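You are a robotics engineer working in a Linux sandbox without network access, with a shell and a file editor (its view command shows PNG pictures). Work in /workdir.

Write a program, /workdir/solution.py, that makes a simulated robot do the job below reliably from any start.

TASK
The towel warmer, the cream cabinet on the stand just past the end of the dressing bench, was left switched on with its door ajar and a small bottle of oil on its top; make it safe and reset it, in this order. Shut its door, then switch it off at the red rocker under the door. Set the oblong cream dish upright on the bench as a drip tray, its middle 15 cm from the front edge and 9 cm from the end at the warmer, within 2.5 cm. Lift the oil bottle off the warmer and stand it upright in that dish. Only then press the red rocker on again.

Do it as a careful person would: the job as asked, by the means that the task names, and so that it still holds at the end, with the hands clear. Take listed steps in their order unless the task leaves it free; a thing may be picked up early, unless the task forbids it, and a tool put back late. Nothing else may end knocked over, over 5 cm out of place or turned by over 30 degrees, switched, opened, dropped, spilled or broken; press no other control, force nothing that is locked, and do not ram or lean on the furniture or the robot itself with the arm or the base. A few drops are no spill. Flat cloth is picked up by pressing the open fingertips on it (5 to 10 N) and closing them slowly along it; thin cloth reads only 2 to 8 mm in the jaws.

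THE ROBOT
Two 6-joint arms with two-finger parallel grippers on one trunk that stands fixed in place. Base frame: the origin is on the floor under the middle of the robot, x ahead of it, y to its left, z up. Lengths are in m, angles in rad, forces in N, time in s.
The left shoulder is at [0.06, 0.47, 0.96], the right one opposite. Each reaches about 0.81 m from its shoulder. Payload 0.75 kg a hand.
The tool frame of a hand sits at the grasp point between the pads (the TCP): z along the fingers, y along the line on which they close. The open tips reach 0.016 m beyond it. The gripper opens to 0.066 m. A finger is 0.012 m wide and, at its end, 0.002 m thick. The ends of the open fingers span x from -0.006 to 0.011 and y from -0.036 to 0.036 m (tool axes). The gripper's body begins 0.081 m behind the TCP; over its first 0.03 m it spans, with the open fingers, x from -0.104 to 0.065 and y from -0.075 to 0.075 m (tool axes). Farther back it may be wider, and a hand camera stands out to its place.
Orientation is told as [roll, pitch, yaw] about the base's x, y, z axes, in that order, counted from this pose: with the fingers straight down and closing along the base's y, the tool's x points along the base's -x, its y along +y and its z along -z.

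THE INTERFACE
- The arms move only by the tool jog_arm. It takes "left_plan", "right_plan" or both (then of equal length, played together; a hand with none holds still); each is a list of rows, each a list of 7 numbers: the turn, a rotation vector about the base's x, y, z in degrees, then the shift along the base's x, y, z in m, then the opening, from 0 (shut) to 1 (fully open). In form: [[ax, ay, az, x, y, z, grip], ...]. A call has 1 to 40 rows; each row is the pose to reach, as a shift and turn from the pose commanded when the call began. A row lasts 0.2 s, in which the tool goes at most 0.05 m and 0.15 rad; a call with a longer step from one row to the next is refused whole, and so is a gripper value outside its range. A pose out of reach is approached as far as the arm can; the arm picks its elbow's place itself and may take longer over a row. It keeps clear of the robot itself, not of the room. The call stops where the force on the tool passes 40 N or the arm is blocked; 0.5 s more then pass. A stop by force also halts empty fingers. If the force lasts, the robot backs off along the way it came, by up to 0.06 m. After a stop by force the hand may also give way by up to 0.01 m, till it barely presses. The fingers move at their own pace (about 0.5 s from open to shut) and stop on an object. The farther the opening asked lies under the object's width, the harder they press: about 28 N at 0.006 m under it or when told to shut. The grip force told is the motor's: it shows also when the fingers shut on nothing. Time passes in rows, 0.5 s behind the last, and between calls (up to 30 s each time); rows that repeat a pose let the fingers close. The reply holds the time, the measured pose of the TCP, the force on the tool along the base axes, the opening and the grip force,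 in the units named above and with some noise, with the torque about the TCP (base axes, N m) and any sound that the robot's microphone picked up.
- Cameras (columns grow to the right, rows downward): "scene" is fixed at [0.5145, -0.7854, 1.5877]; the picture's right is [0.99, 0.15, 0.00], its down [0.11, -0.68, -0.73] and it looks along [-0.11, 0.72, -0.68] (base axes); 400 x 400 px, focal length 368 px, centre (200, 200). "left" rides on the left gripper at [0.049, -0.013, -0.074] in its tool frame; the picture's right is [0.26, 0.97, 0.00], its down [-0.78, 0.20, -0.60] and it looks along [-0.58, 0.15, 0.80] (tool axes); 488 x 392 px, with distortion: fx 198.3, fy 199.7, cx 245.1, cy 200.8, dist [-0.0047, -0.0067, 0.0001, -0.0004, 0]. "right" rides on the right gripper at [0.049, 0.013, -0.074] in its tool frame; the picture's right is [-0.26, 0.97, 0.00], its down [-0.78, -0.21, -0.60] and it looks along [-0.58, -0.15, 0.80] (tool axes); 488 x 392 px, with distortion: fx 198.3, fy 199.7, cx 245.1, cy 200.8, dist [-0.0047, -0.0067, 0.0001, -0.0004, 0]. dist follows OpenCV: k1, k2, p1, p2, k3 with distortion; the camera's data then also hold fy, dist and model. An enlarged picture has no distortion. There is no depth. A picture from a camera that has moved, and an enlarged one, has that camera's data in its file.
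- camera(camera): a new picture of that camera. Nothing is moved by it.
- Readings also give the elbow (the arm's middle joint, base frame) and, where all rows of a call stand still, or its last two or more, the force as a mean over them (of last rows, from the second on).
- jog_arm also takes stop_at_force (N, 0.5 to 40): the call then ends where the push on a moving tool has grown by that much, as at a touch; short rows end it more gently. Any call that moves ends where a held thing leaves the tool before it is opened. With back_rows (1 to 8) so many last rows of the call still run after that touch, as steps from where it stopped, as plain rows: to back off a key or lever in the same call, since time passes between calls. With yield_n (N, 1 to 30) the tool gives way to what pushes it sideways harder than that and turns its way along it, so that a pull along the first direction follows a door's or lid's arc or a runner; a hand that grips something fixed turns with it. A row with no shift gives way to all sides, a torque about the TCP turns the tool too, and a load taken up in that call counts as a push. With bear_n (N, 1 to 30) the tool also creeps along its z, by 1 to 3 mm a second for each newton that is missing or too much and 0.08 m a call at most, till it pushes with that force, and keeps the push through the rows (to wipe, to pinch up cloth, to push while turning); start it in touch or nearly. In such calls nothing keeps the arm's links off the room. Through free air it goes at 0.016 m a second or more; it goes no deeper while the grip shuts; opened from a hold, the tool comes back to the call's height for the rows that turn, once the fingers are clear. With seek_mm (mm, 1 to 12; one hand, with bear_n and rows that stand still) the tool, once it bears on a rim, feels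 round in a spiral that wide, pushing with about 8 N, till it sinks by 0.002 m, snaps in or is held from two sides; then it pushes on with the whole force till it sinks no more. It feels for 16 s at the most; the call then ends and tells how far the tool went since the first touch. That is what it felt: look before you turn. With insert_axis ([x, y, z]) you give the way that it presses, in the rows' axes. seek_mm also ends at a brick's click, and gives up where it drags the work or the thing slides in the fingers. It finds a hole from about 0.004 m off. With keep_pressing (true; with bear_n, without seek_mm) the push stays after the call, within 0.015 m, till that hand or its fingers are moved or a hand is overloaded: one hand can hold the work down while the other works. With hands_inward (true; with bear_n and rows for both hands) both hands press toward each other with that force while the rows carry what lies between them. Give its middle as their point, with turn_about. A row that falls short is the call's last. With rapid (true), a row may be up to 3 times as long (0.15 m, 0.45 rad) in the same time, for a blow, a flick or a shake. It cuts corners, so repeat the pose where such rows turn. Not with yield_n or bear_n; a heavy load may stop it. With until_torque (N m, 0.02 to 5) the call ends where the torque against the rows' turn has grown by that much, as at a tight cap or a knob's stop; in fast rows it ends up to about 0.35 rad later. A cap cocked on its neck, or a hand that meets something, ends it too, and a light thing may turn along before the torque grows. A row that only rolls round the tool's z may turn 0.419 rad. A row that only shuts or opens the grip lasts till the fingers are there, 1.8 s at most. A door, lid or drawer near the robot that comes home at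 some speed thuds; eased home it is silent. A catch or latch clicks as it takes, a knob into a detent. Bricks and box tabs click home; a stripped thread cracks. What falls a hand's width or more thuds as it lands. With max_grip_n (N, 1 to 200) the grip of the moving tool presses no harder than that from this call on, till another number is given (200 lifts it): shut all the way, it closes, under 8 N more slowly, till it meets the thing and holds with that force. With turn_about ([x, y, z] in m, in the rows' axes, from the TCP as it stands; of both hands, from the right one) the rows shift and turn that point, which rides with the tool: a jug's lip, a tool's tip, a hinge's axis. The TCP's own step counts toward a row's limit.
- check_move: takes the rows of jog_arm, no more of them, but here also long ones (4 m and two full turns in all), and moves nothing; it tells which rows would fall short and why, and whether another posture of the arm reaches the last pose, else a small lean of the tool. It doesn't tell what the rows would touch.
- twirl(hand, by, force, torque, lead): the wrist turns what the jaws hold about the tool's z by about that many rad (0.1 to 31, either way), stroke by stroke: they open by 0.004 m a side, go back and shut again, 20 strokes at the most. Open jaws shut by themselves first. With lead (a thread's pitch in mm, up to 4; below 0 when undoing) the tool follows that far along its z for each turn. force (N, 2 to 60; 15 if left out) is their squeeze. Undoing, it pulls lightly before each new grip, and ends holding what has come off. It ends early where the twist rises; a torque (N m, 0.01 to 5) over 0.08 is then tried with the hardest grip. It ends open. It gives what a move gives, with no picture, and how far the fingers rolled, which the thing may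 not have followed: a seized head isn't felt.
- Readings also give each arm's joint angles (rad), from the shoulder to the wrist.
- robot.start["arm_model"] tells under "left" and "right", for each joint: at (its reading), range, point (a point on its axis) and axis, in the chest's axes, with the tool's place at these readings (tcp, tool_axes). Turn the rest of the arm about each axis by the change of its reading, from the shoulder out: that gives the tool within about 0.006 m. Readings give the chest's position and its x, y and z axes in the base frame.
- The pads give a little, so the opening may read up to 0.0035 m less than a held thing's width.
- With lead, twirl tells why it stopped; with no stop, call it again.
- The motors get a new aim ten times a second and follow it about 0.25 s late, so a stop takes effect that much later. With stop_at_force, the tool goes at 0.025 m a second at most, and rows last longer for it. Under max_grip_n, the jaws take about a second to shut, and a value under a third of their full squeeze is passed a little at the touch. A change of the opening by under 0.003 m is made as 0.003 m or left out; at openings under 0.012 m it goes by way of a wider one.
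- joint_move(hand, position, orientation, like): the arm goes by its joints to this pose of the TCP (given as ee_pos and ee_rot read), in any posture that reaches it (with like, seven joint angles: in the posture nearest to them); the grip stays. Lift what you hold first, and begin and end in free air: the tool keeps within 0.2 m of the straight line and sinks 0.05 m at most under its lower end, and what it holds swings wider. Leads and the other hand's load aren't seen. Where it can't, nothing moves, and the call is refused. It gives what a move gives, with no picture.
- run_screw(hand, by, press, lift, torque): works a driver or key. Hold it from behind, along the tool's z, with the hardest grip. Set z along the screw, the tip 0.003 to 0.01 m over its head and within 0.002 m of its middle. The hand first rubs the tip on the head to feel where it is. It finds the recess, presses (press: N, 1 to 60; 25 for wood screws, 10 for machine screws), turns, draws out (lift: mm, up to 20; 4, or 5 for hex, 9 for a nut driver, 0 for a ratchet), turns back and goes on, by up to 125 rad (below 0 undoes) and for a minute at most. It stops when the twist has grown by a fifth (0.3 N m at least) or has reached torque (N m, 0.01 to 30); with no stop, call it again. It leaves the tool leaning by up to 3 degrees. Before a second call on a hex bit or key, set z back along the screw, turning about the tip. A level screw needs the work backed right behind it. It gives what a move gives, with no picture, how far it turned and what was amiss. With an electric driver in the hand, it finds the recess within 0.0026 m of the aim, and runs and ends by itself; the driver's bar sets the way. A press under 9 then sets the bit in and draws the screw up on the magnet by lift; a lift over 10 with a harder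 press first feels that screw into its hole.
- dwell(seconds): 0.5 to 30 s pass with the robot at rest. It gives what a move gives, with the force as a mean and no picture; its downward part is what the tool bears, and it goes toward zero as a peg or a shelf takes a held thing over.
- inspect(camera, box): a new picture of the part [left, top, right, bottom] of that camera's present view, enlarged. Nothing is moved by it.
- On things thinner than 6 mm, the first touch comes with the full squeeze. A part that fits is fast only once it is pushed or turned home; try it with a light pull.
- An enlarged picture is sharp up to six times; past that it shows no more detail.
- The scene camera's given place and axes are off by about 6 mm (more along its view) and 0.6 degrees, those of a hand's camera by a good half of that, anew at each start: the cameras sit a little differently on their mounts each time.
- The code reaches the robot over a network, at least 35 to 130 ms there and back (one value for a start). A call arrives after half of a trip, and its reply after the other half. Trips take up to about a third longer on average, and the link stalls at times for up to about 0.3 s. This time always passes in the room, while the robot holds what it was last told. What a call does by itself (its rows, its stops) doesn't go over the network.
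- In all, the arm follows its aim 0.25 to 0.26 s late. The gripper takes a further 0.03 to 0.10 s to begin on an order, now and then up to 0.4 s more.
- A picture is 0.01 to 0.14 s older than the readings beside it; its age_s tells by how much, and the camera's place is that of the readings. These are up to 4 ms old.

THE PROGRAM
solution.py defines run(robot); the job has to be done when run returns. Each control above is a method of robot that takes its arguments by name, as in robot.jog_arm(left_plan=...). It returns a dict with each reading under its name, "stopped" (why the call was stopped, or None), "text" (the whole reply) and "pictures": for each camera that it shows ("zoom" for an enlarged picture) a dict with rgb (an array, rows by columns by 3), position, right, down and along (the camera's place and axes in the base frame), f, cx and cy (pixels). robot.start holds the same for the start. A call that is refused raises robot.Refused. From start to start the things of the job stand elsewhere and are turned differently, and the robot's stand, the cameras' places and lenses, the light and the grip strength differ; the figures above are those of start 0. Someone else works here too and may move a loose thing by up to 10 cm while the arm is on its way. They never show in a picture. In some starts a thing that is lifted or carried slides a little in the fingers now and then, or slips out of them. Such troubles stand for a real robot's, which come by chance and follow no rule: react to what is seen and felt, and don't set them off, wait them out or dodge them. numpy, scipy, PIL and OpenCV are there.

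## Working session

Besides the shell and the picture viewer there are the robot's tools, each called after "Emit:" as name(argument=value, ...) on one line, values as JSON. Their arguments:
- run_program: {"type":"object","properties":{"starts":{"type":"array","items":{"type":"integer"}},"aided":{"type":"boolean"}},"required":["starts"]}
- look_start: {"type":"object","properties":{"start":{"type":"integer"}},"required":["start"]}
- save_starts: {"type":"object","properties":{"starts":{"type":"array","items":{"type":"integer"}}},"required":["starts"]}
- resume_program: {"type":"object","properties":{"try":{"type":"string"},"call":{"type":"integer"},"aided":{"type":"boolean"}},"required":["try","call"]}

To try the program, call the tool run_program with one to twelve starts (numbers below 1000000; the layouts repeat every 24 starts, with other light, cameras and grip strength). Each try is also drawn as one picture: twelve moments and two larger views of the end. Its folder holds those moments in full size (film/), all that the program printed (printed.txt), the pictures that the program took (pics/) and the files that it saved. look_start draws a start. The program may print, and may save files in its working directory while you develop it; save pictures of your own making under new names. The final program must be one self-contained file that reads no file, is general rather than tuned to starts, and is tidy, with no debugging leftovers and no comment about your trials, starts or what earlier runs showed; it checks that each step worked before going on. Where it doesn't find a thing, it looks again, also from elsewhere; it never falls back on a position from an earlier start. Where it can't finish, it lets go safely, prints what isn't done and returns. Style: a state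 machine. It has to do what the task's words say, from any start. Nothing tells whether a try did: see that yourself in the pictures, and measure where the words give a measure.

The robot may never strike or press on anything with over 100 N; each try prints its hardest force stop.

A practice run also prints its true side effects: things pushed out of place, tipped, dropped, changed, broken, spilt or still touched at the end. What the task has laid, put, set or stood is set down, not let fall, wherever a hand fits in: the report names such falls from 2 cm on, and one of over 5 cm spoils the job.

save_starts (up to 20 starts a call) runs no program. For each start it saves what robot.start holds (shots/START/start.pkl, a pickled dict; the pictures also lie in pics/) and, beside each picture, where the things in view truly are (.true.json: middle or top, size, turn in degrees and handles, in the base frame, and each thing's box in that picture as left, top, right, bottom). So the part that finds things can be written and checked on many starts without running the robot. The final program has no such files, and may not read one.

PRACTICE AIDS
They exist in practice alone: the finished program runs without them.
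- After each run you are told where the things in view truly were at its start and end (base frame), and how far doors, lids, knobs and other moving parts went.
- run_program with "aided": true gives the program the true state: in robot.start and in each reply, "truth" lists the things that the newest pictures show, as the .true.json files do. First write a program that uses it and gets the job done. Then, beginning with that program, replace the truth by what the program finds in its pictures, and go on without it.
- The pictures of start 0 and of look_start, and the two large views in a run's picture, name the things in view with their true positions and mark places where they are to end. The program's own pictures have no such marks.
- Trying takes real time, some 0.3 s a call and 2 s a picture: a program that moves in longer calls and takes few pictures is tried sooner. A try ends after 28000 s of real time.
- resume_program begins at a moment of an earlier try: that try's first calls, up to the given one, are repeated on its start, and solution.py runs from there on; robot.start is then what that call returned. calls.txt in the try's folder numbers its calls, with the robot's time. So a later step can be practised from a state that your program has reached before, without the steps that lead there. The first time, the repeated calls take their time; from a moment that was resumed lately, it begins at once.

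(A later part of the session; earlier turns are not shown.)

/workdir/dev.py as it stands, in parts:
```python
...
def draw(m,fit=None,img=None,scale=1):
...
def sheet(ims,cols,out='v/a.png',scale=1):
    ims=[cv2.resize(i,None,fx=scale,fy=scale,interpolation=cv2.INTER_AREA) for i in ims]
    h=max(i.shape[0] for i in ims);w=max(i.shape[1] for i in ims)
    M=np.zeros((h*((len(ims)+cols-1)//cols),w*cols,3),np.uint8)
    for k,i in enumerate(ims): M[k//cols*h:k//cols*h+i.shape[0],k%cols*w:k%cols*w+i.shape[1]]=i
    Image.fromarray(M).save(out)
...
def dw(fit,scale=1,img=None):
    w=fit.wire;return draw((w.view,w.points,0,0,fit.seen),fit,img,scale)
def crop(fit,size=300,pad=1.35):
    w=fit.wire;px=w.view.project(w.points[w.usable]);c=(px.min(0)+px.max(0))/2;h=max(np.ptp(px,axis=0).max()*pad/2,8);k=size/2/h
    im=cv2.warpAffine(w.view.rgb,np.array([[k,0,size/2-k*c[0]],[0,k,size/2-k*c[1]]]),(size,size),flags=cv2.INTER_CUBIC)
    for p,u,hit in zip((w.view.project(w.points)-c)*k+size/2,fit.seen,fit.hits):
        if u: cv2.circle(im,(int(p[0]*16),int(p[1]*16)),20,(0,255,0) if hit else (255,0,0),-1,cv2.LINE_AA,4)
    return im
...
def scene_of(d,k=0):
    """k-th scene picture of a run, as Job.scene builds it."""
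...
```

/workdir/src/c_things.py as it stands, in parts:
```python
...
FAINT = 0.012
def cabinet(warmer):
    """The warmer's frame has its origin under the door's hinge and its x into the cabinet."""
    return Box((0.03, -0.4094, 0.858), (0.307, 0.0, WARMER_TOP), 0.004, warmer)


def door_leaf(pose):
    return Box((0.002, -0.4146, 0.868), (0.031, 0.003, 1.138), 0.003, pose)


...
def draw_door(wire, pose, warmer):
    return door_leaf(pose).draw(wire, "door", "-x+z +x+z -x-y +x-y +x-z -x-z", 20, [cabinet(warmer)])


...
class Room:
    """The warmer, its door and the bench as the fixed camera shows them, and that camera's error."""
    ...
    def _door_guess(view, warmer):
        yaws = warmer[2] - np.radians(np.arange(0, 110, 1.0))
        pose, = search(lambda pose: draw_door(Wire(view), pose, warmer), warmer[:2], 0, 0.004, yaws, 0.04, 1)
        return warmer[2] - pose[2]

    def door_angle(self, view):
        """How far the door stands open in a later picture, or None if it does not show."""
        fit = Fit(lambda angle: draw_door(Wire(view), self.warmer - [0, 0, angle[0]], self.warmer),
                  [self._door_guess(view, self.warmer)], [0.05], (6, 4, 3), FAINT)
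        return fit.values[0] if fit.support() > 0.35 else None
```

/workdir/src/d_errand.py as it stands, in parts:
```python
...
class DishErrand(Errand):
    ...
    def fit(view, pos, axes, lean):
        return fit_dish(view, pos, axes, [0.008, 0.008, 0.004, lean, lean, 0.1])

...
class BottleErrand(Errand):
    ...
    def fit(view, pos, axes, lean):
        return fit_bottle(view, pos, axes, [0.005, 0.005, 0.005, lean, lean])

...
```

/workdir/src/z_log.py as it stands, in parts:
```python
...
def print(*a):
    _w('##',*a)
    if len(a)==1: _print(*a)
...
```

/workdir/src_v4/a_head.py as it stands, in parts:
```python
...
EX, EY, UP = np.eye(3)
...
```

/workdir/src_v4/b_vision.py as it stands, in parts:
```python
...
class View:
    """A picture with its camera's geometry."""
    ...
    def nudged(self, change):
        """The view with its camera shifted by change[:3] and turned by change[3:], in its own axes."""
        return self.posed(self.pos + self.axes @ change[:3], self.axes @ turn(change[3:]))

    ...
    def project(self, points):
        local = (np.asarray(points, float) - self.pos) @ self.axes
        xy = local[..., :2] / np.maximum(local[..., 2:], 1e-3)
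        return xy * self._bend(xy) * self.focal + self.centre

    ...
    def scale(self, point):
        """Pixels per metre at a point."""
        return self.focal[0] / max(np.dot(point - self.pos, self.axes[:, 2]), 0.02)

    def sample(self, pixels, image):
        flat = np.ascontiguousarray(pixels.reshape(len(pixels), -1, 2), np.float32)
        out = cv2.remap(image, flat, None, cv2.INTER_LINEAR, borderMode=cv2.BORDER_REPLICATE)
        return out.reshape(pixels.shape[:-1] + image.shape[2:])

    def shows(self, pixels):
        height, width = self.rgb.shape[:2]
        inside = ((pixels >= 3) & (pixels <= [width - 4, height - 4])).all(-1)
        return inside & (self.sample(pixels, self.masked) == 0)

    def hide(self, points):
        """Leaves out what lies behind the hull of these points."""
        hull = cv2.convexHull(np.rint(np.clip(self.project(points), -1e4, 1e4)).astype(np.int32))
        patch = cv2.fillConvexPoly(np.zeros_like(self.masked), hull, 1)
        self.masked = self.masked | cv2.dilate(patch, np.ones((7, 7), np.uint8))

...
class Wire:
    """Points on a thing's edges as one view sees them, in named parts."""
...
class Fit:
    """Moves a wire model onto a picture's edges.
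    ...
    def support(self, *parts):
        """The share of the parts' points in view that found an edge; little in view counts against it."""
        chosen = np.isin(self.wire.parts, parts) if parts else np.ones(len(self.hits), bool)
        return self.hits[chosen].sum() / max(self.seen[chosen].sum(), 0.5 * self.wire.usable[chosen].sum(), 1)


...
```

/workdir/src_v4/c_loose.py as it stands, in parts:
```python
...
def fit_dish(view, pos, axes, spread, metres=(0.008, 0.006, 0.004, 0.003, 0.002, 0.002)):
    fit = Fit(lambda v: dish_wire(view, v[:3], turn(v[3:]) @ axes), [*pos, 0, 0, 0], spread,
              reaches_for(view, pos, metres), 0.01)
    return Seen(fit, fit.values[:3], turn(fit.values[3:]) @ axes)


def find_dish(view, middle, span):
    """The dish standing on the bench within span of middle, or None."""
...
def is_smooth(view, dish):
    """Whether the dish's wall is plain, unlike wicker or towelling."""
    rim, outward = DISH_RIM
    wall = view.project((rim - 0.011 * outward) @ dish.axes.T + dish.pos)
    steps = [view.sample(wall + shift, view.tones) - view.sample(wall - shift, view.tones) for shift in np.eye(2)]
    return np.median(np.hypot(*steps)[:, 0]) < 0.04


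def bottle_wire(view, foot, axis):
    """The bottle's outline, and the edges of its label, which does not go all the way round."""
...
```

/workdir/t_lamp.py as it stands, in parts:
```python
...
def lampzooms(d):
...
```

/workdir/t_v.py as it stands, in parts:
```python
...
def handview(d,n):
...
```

```bash
cd /workdir && cat > t_lamp2.py <<'EOF'
from t_lamp import *
on=[];off=[]
for d in sorted(glob.glob('runs/01[89]_*')+glob.glob('runs/02[012]_*')):
    try: L=lampzooms(d)
    except Exception as e: continue
    for v,lamp,lit,sw in L:
        around = v.project(lamp) + v.scale(lamp) * 0.0005 * (np.mgrid[:25, :25].reshape(2, -1).T - 12)
        t=v.sample(around,v.tones);dev=t-np.median(t,0)
        (on if sw>0 else off).append((dev[:,0].max(),-dev[:,1].min(),np.linalg.norm(dev[:,1:],axis=1).max(),v.shows(around).mean()))
np.set_printoptions(precision=3,suppress=True,linewidth=200)
for a in(on,off): a=np.array(a);print(len(a),'\n',np.percentile(a,[0,2,50,98,100],axis=0))
EOF
python t_lamp2.py; grep -v "truth [bl][oi]" runs/022_start57/log.txt | sed -n 1,45p | cut -c1-190
```

```text
112 
 [[0.242 0.267 0.305 0.96 ]
 [0.322 0.372 0.438 0.969]
 [0.568 0.574 0.666 1.   ]
 [0.654 0.714 0.835 1.   ]
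 [0.67  0.755 0.903 1.   ]]
111 
 [[0.069 0.007 0.01  0.96 ]
 [0.071 0.008 0.012 1.   ]
 [0.099 0.013 0.021 1.   ]
 [0.143 0.023 0.032 1.   ]
 [0.168 0.027 0.034 1.   ]]
===== survey
      truth p dish [0.545, -0.335, 0.862] 0
      truth switch [0.628, 0.13, 0.834] 7.0
===== shut_door
[8] t=7.7 l grip p=[0.2981 0.479  1.1552]  w=0.0 F=[-4.2, -1.5, -3.1] 
[10] t=11.9 l glide p=[0.4808 0.3569 1.0758] err=[-2.6 -0.3 -3.4] rot=0.9 w=0.0 F=[-0.2, 0.2, 6.3] 
[11] look left off=[ 0.2  0.1  0.1  2.   0.3 -1.3]
[12] t=13.7 l glide p=[0.5107 0.3433 1.0791] err=[ 0.1 -1.3 -0. ] rot=0.3 w=0.0 F=[-11.2, 5.0, -5.5] 
[13] t=14.5 l _play p=[0.5158 0.3415 1.0793] lag=[ 0.3 -0.9  0.1] w=0.0 F=[-11.1, 3.4, -2.4] 
[14] t=15.6 l _play p=[0.5206 0.3411 1.0778] lag=[ 0.2 -0.4 -1.4] w=0.0 F=[-12.6, 2.0, -4.5] 
[15] t=16.4 l _play p=[0.5248 0.34   1.0777] lag=[-0.4 -0.6 -1.4] w=0.0 F=[-13.3, 2.1, -5.2] 
[16] t=17.5 l _play p=[0.53   0.3396 1.0773] lag=[-0.  -0.2 -1.8] w=0.0 F=[-12.2, 1.3, -4.3] 
[17] t=18.3 l _play p=[0.5349 0.3397 1.0784] lag=[ 0.1  0.8 -0.7] w=0.0 F=[-13.0, 2.3, -4.2] 
[18] t=19.2 l _play p=[0.5404 0.3392 1.0768] lag=[ 0.7  1.2 -2.4] w=0.0 F=[-13.3, 1.9, -5.4] 
[19] t=20.0 l _play p=[0.5455 0.3391 1.077 ] lag=[ 1.1  2.  -2.1] w=0.0 F=[-13.0, 3.5, -5.4] 
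[20] t=20.8 l _play p=[0.5506 0.3381 1.0777] lag=[ 1.3  1.8 -1.5] w=0.0 F=[-13.1, 3.0, -5.3] 
[21] t=21.6 l _play p=[0.5546 0.337  1.0788] lag=[ 0.5  1.6 -0.3] w=0.0 F=[-13.5, 2.1, -5.2] 
[22] t=22.4 l _play p=[0.5595 0.3354 1.0787] lag=[ 0.5  0.9 -0.5] w=0.0 F=[-12.8, 1.2, -4.4] 
[23] t=23.2 l _play p=[0.5646 0.334  1.0789] lag=[ 0.8  0.4 -0.3] w=0.0 F=[-13.5, 3.1, -4.2] 
[24] t=24.1 l _play p=[0.569  0.333  1.0781] lag=[ 0.4  0.2 -1. ] w=0.0 F=[-13.6, 3.7, -6.0] 
[25] t=24.9 l _play p=[0.5738 0.3317 1.079 ] lag=[ 0.4 -0.2 -0.2] w=0.0 F=[-14.2, 1.5, -5.8] 
[26] t=25.7 l _play p=[0.5788 0.3314 1.0787] lag=[ 0.5  0.5 -0.4] w=0.0 F=[-13.9, 3.1, -5.0] 
[27] t=26.5 l _play p=[0.5839 0.3299 1.078 ] lag=[ 0.8 -0.2 -1.2] w=0.0 F=[-14.1, 2.7, -5.1] 
[28] t=27.4 l _play p=[0.5884 0.3309 1.0783] lag=[ 0.4  1.7 -0.9] w=0.0 F=[-13.4, 4.1, -4.1]  heard: click
[28] t=27.4 l feel p=[0.5884 0.3309 1.0783] err=[-52.7  11.4  -0.9] rot=0.5 w=0.0 F=[-13.4, 4.1, -4.1]  heard: click
[29] t=28.8 l glide p=[0.5583 0.3393 1.1009] err=[ 1.5  0.2 -0.5] rot=0.3 w=0.0 F=[16.7, -3.7, 1.3] 
[30] t=31.8 l glide p=[0.2928 0.4093 1.1609] err=[0.5 0.2 1. ] rot=0.7 w=0.0 F=[2.2, -2.1, -7.1] 
## shut the door: the door does not show shut
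===== shut_door
[37] t=35.1 l grip p=[0.2996 0.4696 1.1606]  w=0.0 F=[-7.5, -1.0, -7.6] 
[39] t=39.2 l glide p=[0.4821 0.3543 1.0784] err=[-1.3 -2.9 -0.8] rot=0.8 w=0.0 F=[-0.4, 2.0, 6.4] 
[40] look left off=[ 0.   0.1  0.1  2.   0.3 -1.4]
[41] t=40.8 l glide p=[0.5094 0.3447 1.0776] err=[-1.2  0.1 -1.5] rot=0.5 w=0.0 F=[-10.7, 3.0, -4.8] 
[42] t=41.6 l _play p=[0.5148 0.3427 1.0792] lag=[ 0.5 -1.   1.5] w=0.0 F=[-12.6, 1.9, -1.8] 
[43] t=42.4 l _play p=[0.5185 0.3439 1.0761] lag=[-0.6  1.1 -1.6] w=0.0 F=[-11.9, 1.8, -5.7] 
[44] t=43.2 l _play p=[0.5236 0.3444 1.0768] lag=[-0.5  2.5 -1. ] w=0.0 F=[-11.9, 1.3, -5.0] 
[45] t=44.0 l _play p=[0.529  0.3429 1.0768] lag=[ 0.1  2.  -1. ] w=0.0 F=[-12.4, 2.4, -4.7] 
[46] t=44.8 l _play p=[0.5339 0.3421 1.0759] lag=[ 0.1  2.1 -2. ] w=0.0 F=[-12.0, 1.1, -4.7] 
[47] t=45.7 l _play p=[0.5387 0.3418 1.0766] lag=[ 0.   2.7 -1.4] w=0.0 F=[-13.3, 2.6, -5.0] 
[48] t=46.5 l _play p=[0.5434 0.3415 1.076 ] lag=[-0.2  3.3 -2.1] w=0.0 F=[-12.6, 3.3, -5.7] 
[49] t=47.3 l _play p=[0.5485 0.3403 1.0757] lag=[ 0.1  3.1 -2.4] w=0.0 F=[-12.3, 4.2, -4.3] 
[50] t=48.2 l _play p=[0.5531 0.3399 1.0765] lag=[-0.1  3.7 -1.7] w=0.0 F=[-13.2, 2.0, -4.1] 
[51] t=49.0 l _play p=[0.558  0.3386 1.0767] lag=[-0.1  3.3 -1.5] w=0.0 F=[-13.1, 4.7, -5.4] 
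[52] t=49.8 l _play p=[0.5628 0.3372 1.0766] lag=[-0.2  2.8 -1.7] w=0.0 F=[-12.9, 2.7, -4.5] 
[53] t=50.7 l _play p=[0.5682 0.336  1.0769] lag=[ 0.3  2.5 -1.4] w=0.0 F=[-12.6, 3.5, -4.5] 
```

```bash
cd /workdir && grep -v "_play" runs/022_start61/log.txt | grep -v "truth lid" | awk '/===== stand_bottle/{c++} c==1' | head -50 | cut -c1-190; cat runs/022_start57/calls.txt | sed -n 25,32p | cut -c1-200
```

```text
===== stand_bottle
[156] t=183.4 r grip p=[ 0.1676 -0.6833  1.1581]  w=0.066 F=[-1.6, 3.7, -4.1] 
[158] t=189.9 r glide p=[ 0.3606 -0.0774  0.9458] err=[-5.2 -4.1 -0.1] rot=0.8 w=0.066 F=[-7.9, -11.0, 0.0] 
[159] t=190.7 r glide p=[ 0.3669 -0.0725  0.9463] err=[1.  0.8 0.4] rot=0.5 w=0.066 F=[-9.3, -10.3, 1.1] 
[160] look right off=[-0.2  0.4  0.4  2.9  1.4  1.2]
[160] sight bottle (array([ 0.3917, -0.0296,  0.7906]), -0.0, 0.92, 0.4)
[161] t=193.2 r grip p=[ 0.3695 -0.0737  0.9461]  w=0.066 F=[-7.7, -7.9, 1.1] 
[162] t=194.6 r glide p=[ 0.3738 -0.0516  0.899 ] err=[-0.9  1.1  0.1] rot=0.2 w=0.066 F=[-8.8, -11.4, 2.2] 
[163] follow bottle (array([ 0.3907, -0.0312,  0.7915]), -0.0, 0.92, 0.4)
[164] t=196.0 r glide p=[ 0.3838 -0.0432  0.8779] err=[ 0.8 -1.1 -0.7] rot=0.3 w=0.066 F=[-7.9, -11.1, 1.8] 
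[165] follow bottle (array([ 0.3906, -0.032 ,  0.7921]), -0.0, 0.92, 0.4)
[166] t=197.6 r glide p=[ 0.393  -0.0314  0.8614] err=[1.7 0.2 1.5] rot=0.4 w=0.066 F=[-9.0, -11.2, 2.8] 
[167] follow bottle (array([ 0.3898, -0.0327,  0.7925]), -0.0, 0.92, 0.3)
      truth bottle [0.403, -0.04, 0.84] 0
[168] t=200.6 r grip p=[ 0.3939 -0.0292  0.8632]  w=0.0192 F=[-2.5, -2.1, 4.7] 
      truth bottle [0.4, -0.045, 0.854] 1
[169] t=202.0 r glide p=[ 0.3899 -0.0321  0.8756] err=[-2.7 -0.6 -5.8] rot=1.1 w=0.0192 F=[6.2, 8.5, -7.4] 
      truth bottle [0.402, -0.044, 0.859] 1
[170] t=203.1 r glide p=[ 0.3919 -0.0315  0.8815] err=[-0.8 -0.   0.1] rot=0.7 w=0.0192 F=[-0.5, 0.3, -9.4] 
[171] hold bottle d=[ 3.5 -2.3 -1.7] turn=[ 0.1 -0.1 -0.1] up=[-0.008  0.003  1.   ] foot=[ 0.389  -0.0375  0.8119]  0.91
      truth bottle [0.4, -0.04, 0.937] 1
[172] t=205.9 r glide p=[ 0.3909 -0.0266  0.9586] err=[-2.2  0.4 -1. ] rot=1.1 w=0.0192 F=[1.6, 0.1, -9.5] 
      truth bottle [0.443, -0.146, 0.938] 1
[173] t=208.2 r glide p=[ 0.4351 -0.1327  0.9612] err=[2.7 1.3 1.6] rot=1.0 w=0.0192 F=[10.8, 10.5, -1.6] 
      truth bottle [0.441, -0.147, 0.937] 0
[174] t=209.1 r glide p=[ 0.4333 -0.1337  0.9603] err=[0.9 0.3 0.7] rot=0.5 w=0.0192 F=[12.5, 10.7, -2.7] 
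[175] hold bottle d=[-0.5  0.3  0.6] turn=[-0.   0.2  0. ] up=[-0.003 -0.001  1.   ] foot=[ 0.4296 -0.1378  0.8906]  0.94
      truth bottle [0.441, -0.147, 0.937] 1
## stand the bottle: the dish is not at its place
      truth bottle [0.401, -0.042, 0.936] 1
[177] t=212.9 r glide p=[ 0.3917 -0.0285  0.9584] err=[-1.  -0.5 -1.4] rot=1.5 w=0.0192 F=[-8.7, -14.8, -2.8] 
      truth bottle [0.402, -0.042, 0.858] 1
[178] t=214.7 r glide p=[ 0.3931 -0.0291  0.8793] err=[ 0.3 -1.1 -2.9] rot=1.0 w=0.0192 F=[1.4, 2.2, 4.3] 
      truth bottle [0.402, -0.04, 0.856] 1
[179] t=215.8 r glide p=[ 0.3929 -0.0279  0.8783] err=[0.1 0.1 0. ] rot=0.5 w=0.0192 F=[1.6, 2.2, 5.3] 
[180] hold bottle d=[ 0.6  0.7 -0.2] turn=[-0.2 -0.1  0.2] up=[-0.003 -0.001  1.   ] foot=[ 0.3894 -0.0329  0.8083]  0.83
      truth bottle [0.402, -0.039, 0.85] 1
[181] t=217.8 r glide p=[ 0.3926 -0.0277  0.8724] err=[-0.9 -0.  -0.1] rot=0.2 w=0.0192 F=[0.4, 3.2, 5.7] 
      truth bottle [0.402, -0.039, 0.849] 1
      truth bottle [0.402, -0.039, 0.847] 1
      truth bottle [0.402, -0.04, 0.843] 1
      truth bottle [0.402, -0.04, 0.842] 1
      truth bottle [0.402, -0.04, 0.84] 1
      truth bottle [0.403, -0.039, 0.84] 1
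      truth bottle [0.403, -0.038, 0.84] 0
      truth bottle [0.404, -0.038, 0.84] 0
[189] t=224.4 r feel p=[ 0.3943 -0.0264  0.8624] err=[ 0.8  1.2 25. ] rot=0.8 w=0.0192 F=[0.0, 0.3, 9.6] 
[190] t=228.0 r grip p=[ 0.3924 -0.0278  0.8554]  w=0.066 F=[-2.1, -4.6, 2.1] 
[191] t=230.0 r glide p=[ 0.3662 -0.0593  0.9123] err=[-1.4  1.7  0.5] rot=0.6 w=0.066 F=[9.1, 12.6, -5.3] 
===== take_stock
25 24.9 s jog_arm
26 25.7 s jog_arm
27 26.5 s jog_arm
28 27.4 s jog_arm
29 28.8 s jog_arm
30 31.8 s jog_arm
31 32.9 s joint_move
32 33.0 s camera
```

```bash
cd /workdir && cat > t_door.py <<'EOF'
from t_v import *
import sys
if __name__=='__main__':
  for d in sorted(glob.glob('runs/02[02]_*')):
    r=Room(View(scene_of(d,0)));o=[]
    for k in (1,2):
        try: v=View(scene_of(d,k)).nudged(r.nudge);o.append(r.door_angle(v))
        except Exception as e: o.append(None)
    print(d[-11:],round(r.door,3),[None if a is None else round(float(a),4) for a in o])
EOF
python t_door.py; grep -n "lid\|door" runs/022_start57/*.txt | grep -v "truth lid" | head; ls runs/022_start57
```

```text
020_start32 0.436 [0.0066, 0.0065]
020_start33 0.433 [0.0054, 0.0053]
020_start34 0.444 [0.0031, 0.0034]
020_start41 0.434 [0.0044, 0.0044]
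020_start42 0.432 [0.0051, 0.0051]
020_start43 0.435 [0.0056, 0.0055]
020_start44 0.429 [0.0027, 0.0027]
020_start45 0.441 [-0.0029, 0.0034]
020_start46 0.437 [-0.0023, -0.0024]
020_start47 0.433 [0.0062, 0.0063]
020_start48 0.431 [0.0062, 0.0061]
020_start49 0.434 [0.009, 0.009]
022_start41 0.434 [0.0044, 0.0044]
022_start44 0.429 [0.0028, 0.0027]
022_start52 0.437 [0.009, 0.0086]
022_start54 0.436 [0.0063, 0.0061]
022_start55 0.434 [0.0051, 0.0055]
022_start57 0.44 [None, -0.0018]
022_start58 0.434 [0.0076, 0.0077]
022_start59 0.436 [0.0054, 0.0053]
022_start60 0.438 [0.0058, -0.0027]
022_start61 0.434 [0.0094, 0.0095]
022_start62 0.435 [0.0039, 0.0033]
022_start63 0.43 [0.0036, 0.0037]
runs/022_start57/log.txt:5:===== shut_door
runs/022_start57/log.txt:8:[10] t=11.9 l glide p=[0.4808 0.3569 1.0758] err=[-2.6 -0.3 -3.4] rot=0.9 w=0.0 F=[-0.2, 0.2, 6.3] 
runs/022_start57/log.txt:10:[12] t=13.7 l glide p=[0.5107 0.3433 1.0791] err=[ 0.1 -1.3 -0. ] rot=0.3 w=0.0 F=[-11.2, 5.0, -5.5] 
runs/022_start57/log.txt:28:[29] t=28.8 l glide p=[0.5583 0.3393 1.1009] err=[ 1.5  0.2 -0.5] rot=0.3 w=0.0 F=[16.7, -3.7, 1.3] 
runs/022_start57/log.txt:29:[30] t=31.8 l glide p=[0.2928 0.4093 1.1609] err=[0.5 0.2 1. ] rot=0.7 w=0.0 F=[2.2, -2.1, -7.1] 
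runs/022_start57/log.txt:30:## shut the door: the door does not show shut
runs/022_start57/log.txt:31:===== shut_door
runs/022_start57/log.txt:33:[39] t=39.2 l glide p=[0.4821 0.3543 1.0784] err=[-1.3 -2.9 -0.8] rot=0.8 w=0.0 F=[-0.4, 2.0, 6.4] 
runs/022_start57/log.txt:35:[41] t=40.8 l glide p=[0.5094 0.3447 1.0776] err=[-1.2  0.1 -1.5] rot=0.5 w=0.0 F=[-10.7, 3.0, -4.8] 
runs/022_start57/log.txt:56:[61] t=57.9 l glide p=[0.5678 0.3405 1.0931] err=[ 0.3  1.  -7.3] rot=0.7 w=0.0 F=[14.8, -5.3, 1.7] 
calls.txt
film
film.png
log.pkl
log.txt
pics
printed.txt
solution.py
zlog.pkl
```

```bash
cd /workdir && grep "stock \[" runs/022_start61/log.txt; grep "sight dish\|truth p dish" runs/022_start61/log.txt | sed -n '1,2p;$p'; cat > t_61.py <<'EOF'
from t_v import *
v,pose=handview('runs/022_start61',176)
foot=np.array([ 0.4296,-0.1378,0.8906]);v.hide(bottle_wire(v,foot,UP).points)
import re
guess=np.array([0.52,-0.16,0.85])
txt=open('runs/022_start61/log.txt').read()
st=[np.array([float(x) for x in m.split()]) for m in re.findall(r'## stock \[(.*?)\]',txt)]
sd=np.array(eval(re.findall(r'sight dish \(array\((\[.*?\])',txt)[0]))
guess=st[2]+(sd-st[0])*[1,1,0];print(st,sd,guess)
d=find_dish(v,guess,0.03);print(d and (d.pos,d.support,d.fit.support('ribs')))
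e=fit_dish(v,guess,np.eye(3),[0.01, 0.01, 0.004, 0.01, 0.01, 0.1],(0.012,0.008,0.006,.004,.003,.002));print(e.pos,e.support,e.fit.support('ribs'),is_smooth(v,e))
sheet([v.rgb,dw(e.fit)],2,scale=1.4)
EOF
python t_61.py
```

```text
## stock [ 0.4559 -0.2901  0.8474] [-0.0442 -0.1024 -0.0026] 0.8823529411764706 [0.528  0.1864 1.1393] 0.9591836734693877 0.0325320525102442
## stock [ 0.5056 -0.1866  0.8471] [ 0.0054  0.0011 -0.0029] 0.8897058823529411 [0.529  0.1895 1.1376] 0.9795918367346939 0.005147555794558026
## stock [ 0.5055 -0.1864  0.8467] [ 0.0054  0.0014 -0.0033] 0.8970588235294118 [ 0.4036 -0.0429  0.7996] 0.9111111111111111 0.04040940980293589
## stock [ 0.5056 -0.1867  0.8472] [ 0.0054  0.001  -0.0028] 0.8897058823529411 [ 0.4051 -0.0415  0.7997] 0.8888888888888888 0.04225937767051901
## stock [ 0.5057 -0.1866  0.8476] [ 0.0056  0.0011 -0.0024] 0.8235294117647058 [ 0.5057 -0.1885  0.8578] 0.9512195121951219 0.010852985087245913
      truth p dish [0.458, -0.288, 0.862] 0
[79] sight dish (array([ 0.4506, -0.2786,  0.8462]), 0.009, 0.76, 0.1)
      truth p dish [0.508, -0.185, 0.862] 0
[array([ 0.4559, -0.2901,  0.8474]), array([ 0.5056, -0.1866,  0.8471]), array([ 0.5055, -0.1864,  0.8467]), array([ 0.5056, -0.1867,  0.8472]), array([ 0.5057, -0.1866,  0.8476])] [ 0.4506 -0.2786  0.8462] [ 0.5002 -0.1749  0.8467]
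None
[ 0.4973 -0.176   0.8431] 0.7565217391304347 0.65 True
```

View /workdir/v/a.png

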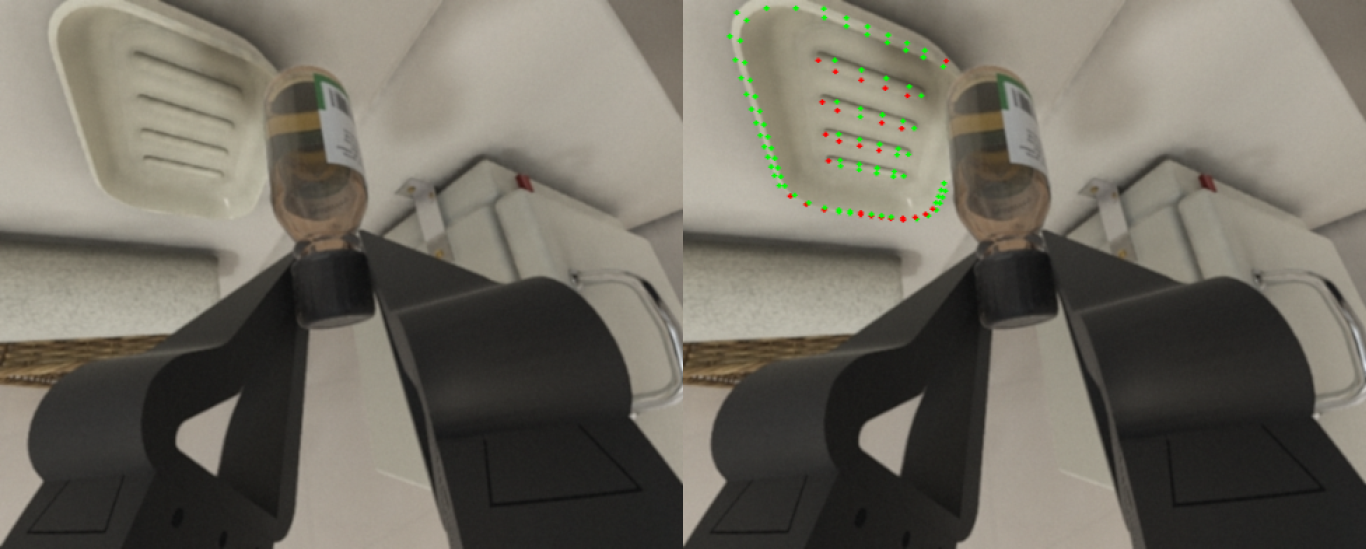

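```bash
cd /workdir && sed -n 50,58p runs/022_start57/log.txt | cut -c1-170; cat > t_door2.py <<'EOF'
from t_v import *
ims=[]
d='runs/022_start57'
r=Room(View(scene_of(d,0)))
for k in (1,2):
    v=View(scene_of(d,k)).nudged(r.nudge)
    gs=r._door_guess(v,r.warmer)
    for s in (gs,0.0):
        fit = Fit(lambda angle: draw_door(Wire(v), r.warmer - [0, 0, angle[0]], r.warmer),[s], [0.05], (6, 4, 3), FAINT)
        print(k,s,fit.values,fit.support());ims.append(crop(fit,500))
sheet(ims,2)
for d in sorted(glob.glob('runs/022_*')):
    r=Room(View(scene_of(d,0)));o=[]
    for k in (0,1):
        v=View(scene_of(d,k)).nudged(r.nudge)
        for s in (r.door,0.0):
            fit = Fit(lambda angle: draw_door(Wire(v), r.warmer - [0, 0, angle[0]], r.warmer),[s], [0.05], (6, 4, 3), FAINT)
            o.append(f'{fit.values[0]:.3f}/{fit.support():.2f}')
    print(d,o)
EOF
python t_door2.py
```

```text
[56] t=53.2 l _play p=[0.5824 0.3335 1.0768] lag=[-0.1  2.8 -1.7] w=0.0 F=[-14.0, 1.6, -4.4] 
[57] t=54.0 l _play p=[0.5876 0.3321 1.0762] lag=[ 0.2  2.3 -2.3] w=0.0 F=[-14.3, 1.6, -5.5] 
[58] t=54.8 l _play p=[0.5917 0.3334 1.0772] lag=[-0.6  4.6 -1.4] w=0.0 F=[-13.5, 4.7, -3.9] 
[59] t=55.6 l _play p=[0.597  0.3323 1.0764] lag=[-0.2  4.4 -2.3] w=0.0 F=[-13.0, 4.8, -4.4] 
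[60] t=56.5 l _play p=[0.599  0.3317 1.077 ] lag=[-3.1  4.7 -1.8] w=0.0 F=[-26.7, 5.9, -4.4] 
[60] t=56.5 l feel p=[0.599  0.3317 1.077 ] err=[-42.1  12.1  -2.2] rot=1.0 w=0.0 F=[-26.7, 5.9, -4.4] 
[61] t=57.9 l glide p=[0.5678 0.3405 1.0931] err=[ 0.3  1.  -7.3] rot=0.7 w=0.0 F=[14.8, -5.3, 1.7] 
[62] t=60.9 l glide p=[0.2945 0.4115 1.1603] err=[1.8 0.8 0.4] rot=0.1 w=0.0 F=[1.9, -1.1, -6.3] 
===== switch_off
1 0.0 [-0.0018] 0.35
1 0.0 [-0.0018] 0.35
2 0.0 [-0.0018] 0.4
2 0.0 [-0.0018] 0.4
runs/022_start41 ['0.434/0.98', '-0.004/0.43', '0.432/0.02', '0.004/0.54']
runs/022_start44 ['0.429/0.87', '-0.006/0.42', '0.444/0.10', '0.003/0.60']
runs/022_start52 ['0.436/0.91', '-0.001/0.38', '0.432/0.02', '0.009/0.79']
runs/022_start54 ['0.436/0.94', '-0.002/0.47', '0.445/0.02', '0.006/0.56']
runs/022_start55 ['0.434/0.89', '-0.003/0.35', '0.450/0.17', '0.005/0.58']
runs/022_start57 ['0.440/0.98', '-0.001/0.38', '0.436/0.03', '-0.002/0.35']
runs/022_start58 ['0.434/0.79', '-0.003/0.38', '0.444/0.11', '0.008/0.76']
runs/022_start59 ['0.436/0.98', '-0.003/0.47', '0.433/0.03', '0.005/0.57']
runs/022_start60 ['0.438/1.00', '-0.002/0.43', '0.437/0.02', '0.006/0.52']
runs/022_start61 ['0.434/0.69', '-0.002/0.37', '0.436/0.09', '-0.003/0.45']
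runs/022_start62 ['0.435/0.98', '-0.004/0.48', '0.440/0.06', '0.004/0.55']
runs/022_start63 ['0.430/0.79', '-0.005/0.37', '0.430/0.10', '0.004/0.65']
```

View /workdir/v/a.png

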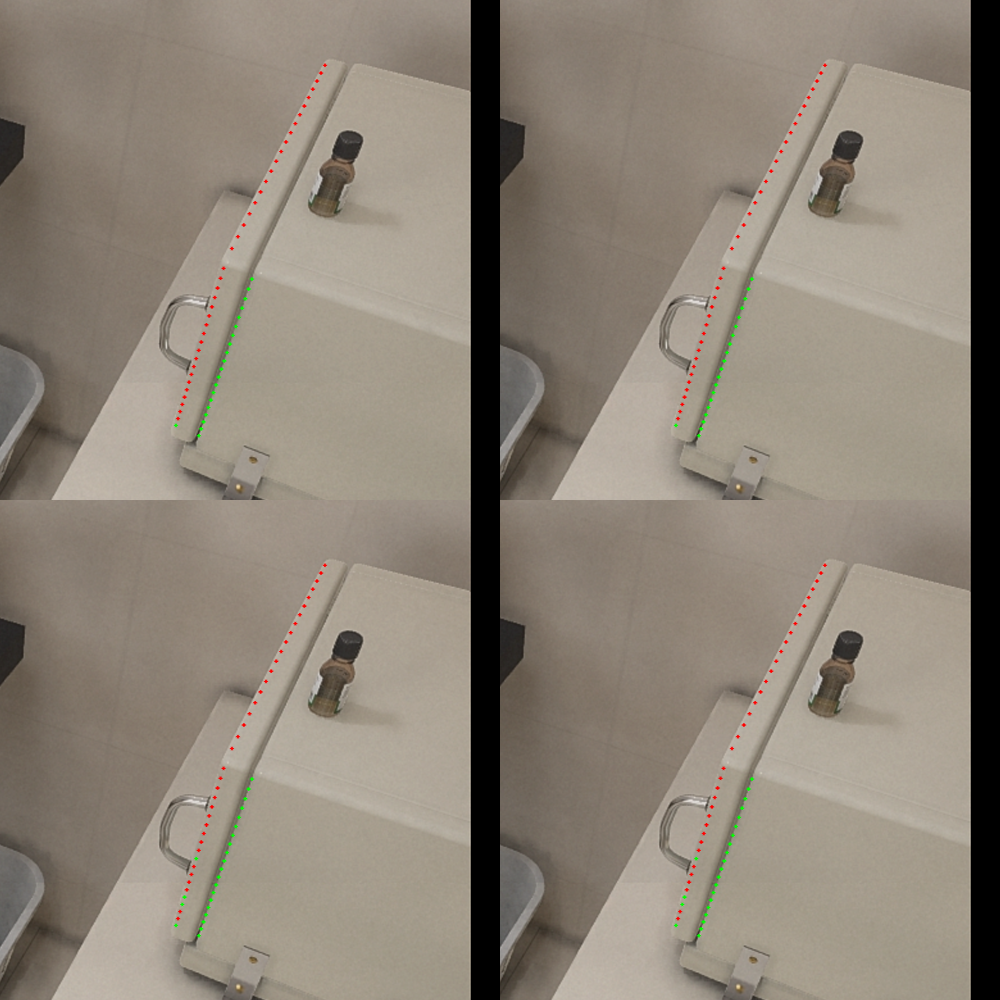

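```bash
cd /workdir && cat > t_door3.py <<'EOF'
from t_v import *
ds={d.split('start')[1]:d for d in sorted(glob.glob('runs/01[89]_*')+glob.glob('runs/02*_*'))}
rows=[]
for s,d in ds.items():
    try: r=Room(View(scene_of(d,0)));vs=[View(scene_of(d,k)).nudged(r.nudge) for k in (0,1)]
    except Exception as e: continue
    o=[int(s)]
    for v in vs:
        def model(pose): return door_leaf(pose).draw(Wire(v), "door", "-x+z -x-y -x-z", 20, [cabinet(r.warmer)])
        gs=r._door_guess(v,r.warmer)
        for st in (gs,0.005):
            fit = Fit(lambda a: model(r.warmer - [0, 0, a[0]]),[st], [0.05], (6, 4, 3), FAINT)
            o+=[fit.values[0],fit.support()]
    rows.append(o)
np.set_printoptions(precision=3,suppress=True,linewidth=200)
R=np.array(rows);print(len(R));print(np.percentile(R,[0,5,50,95,100],axis=0))
EOF
python t_door3.py
```

```text
47
[[ 1.     0.39   0.125 -0.01   0.025  0.003  0.533  0.003  0.65 ]
 [ 6.8    0.432  0.795 -0.009  0.033  0.004  0.69   0.004  0.69 ]
 [40.     0.44   1.     0.003  0.175  0.006  0.9    0.006  0.9  ]
 [60.7    0.442  1.     0.011  0.462  0.008  0.992  0.008  0.992]
 [63.     0.443  1.     0.013  0.667  0.023  1.     0.009  1.   ]]
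```

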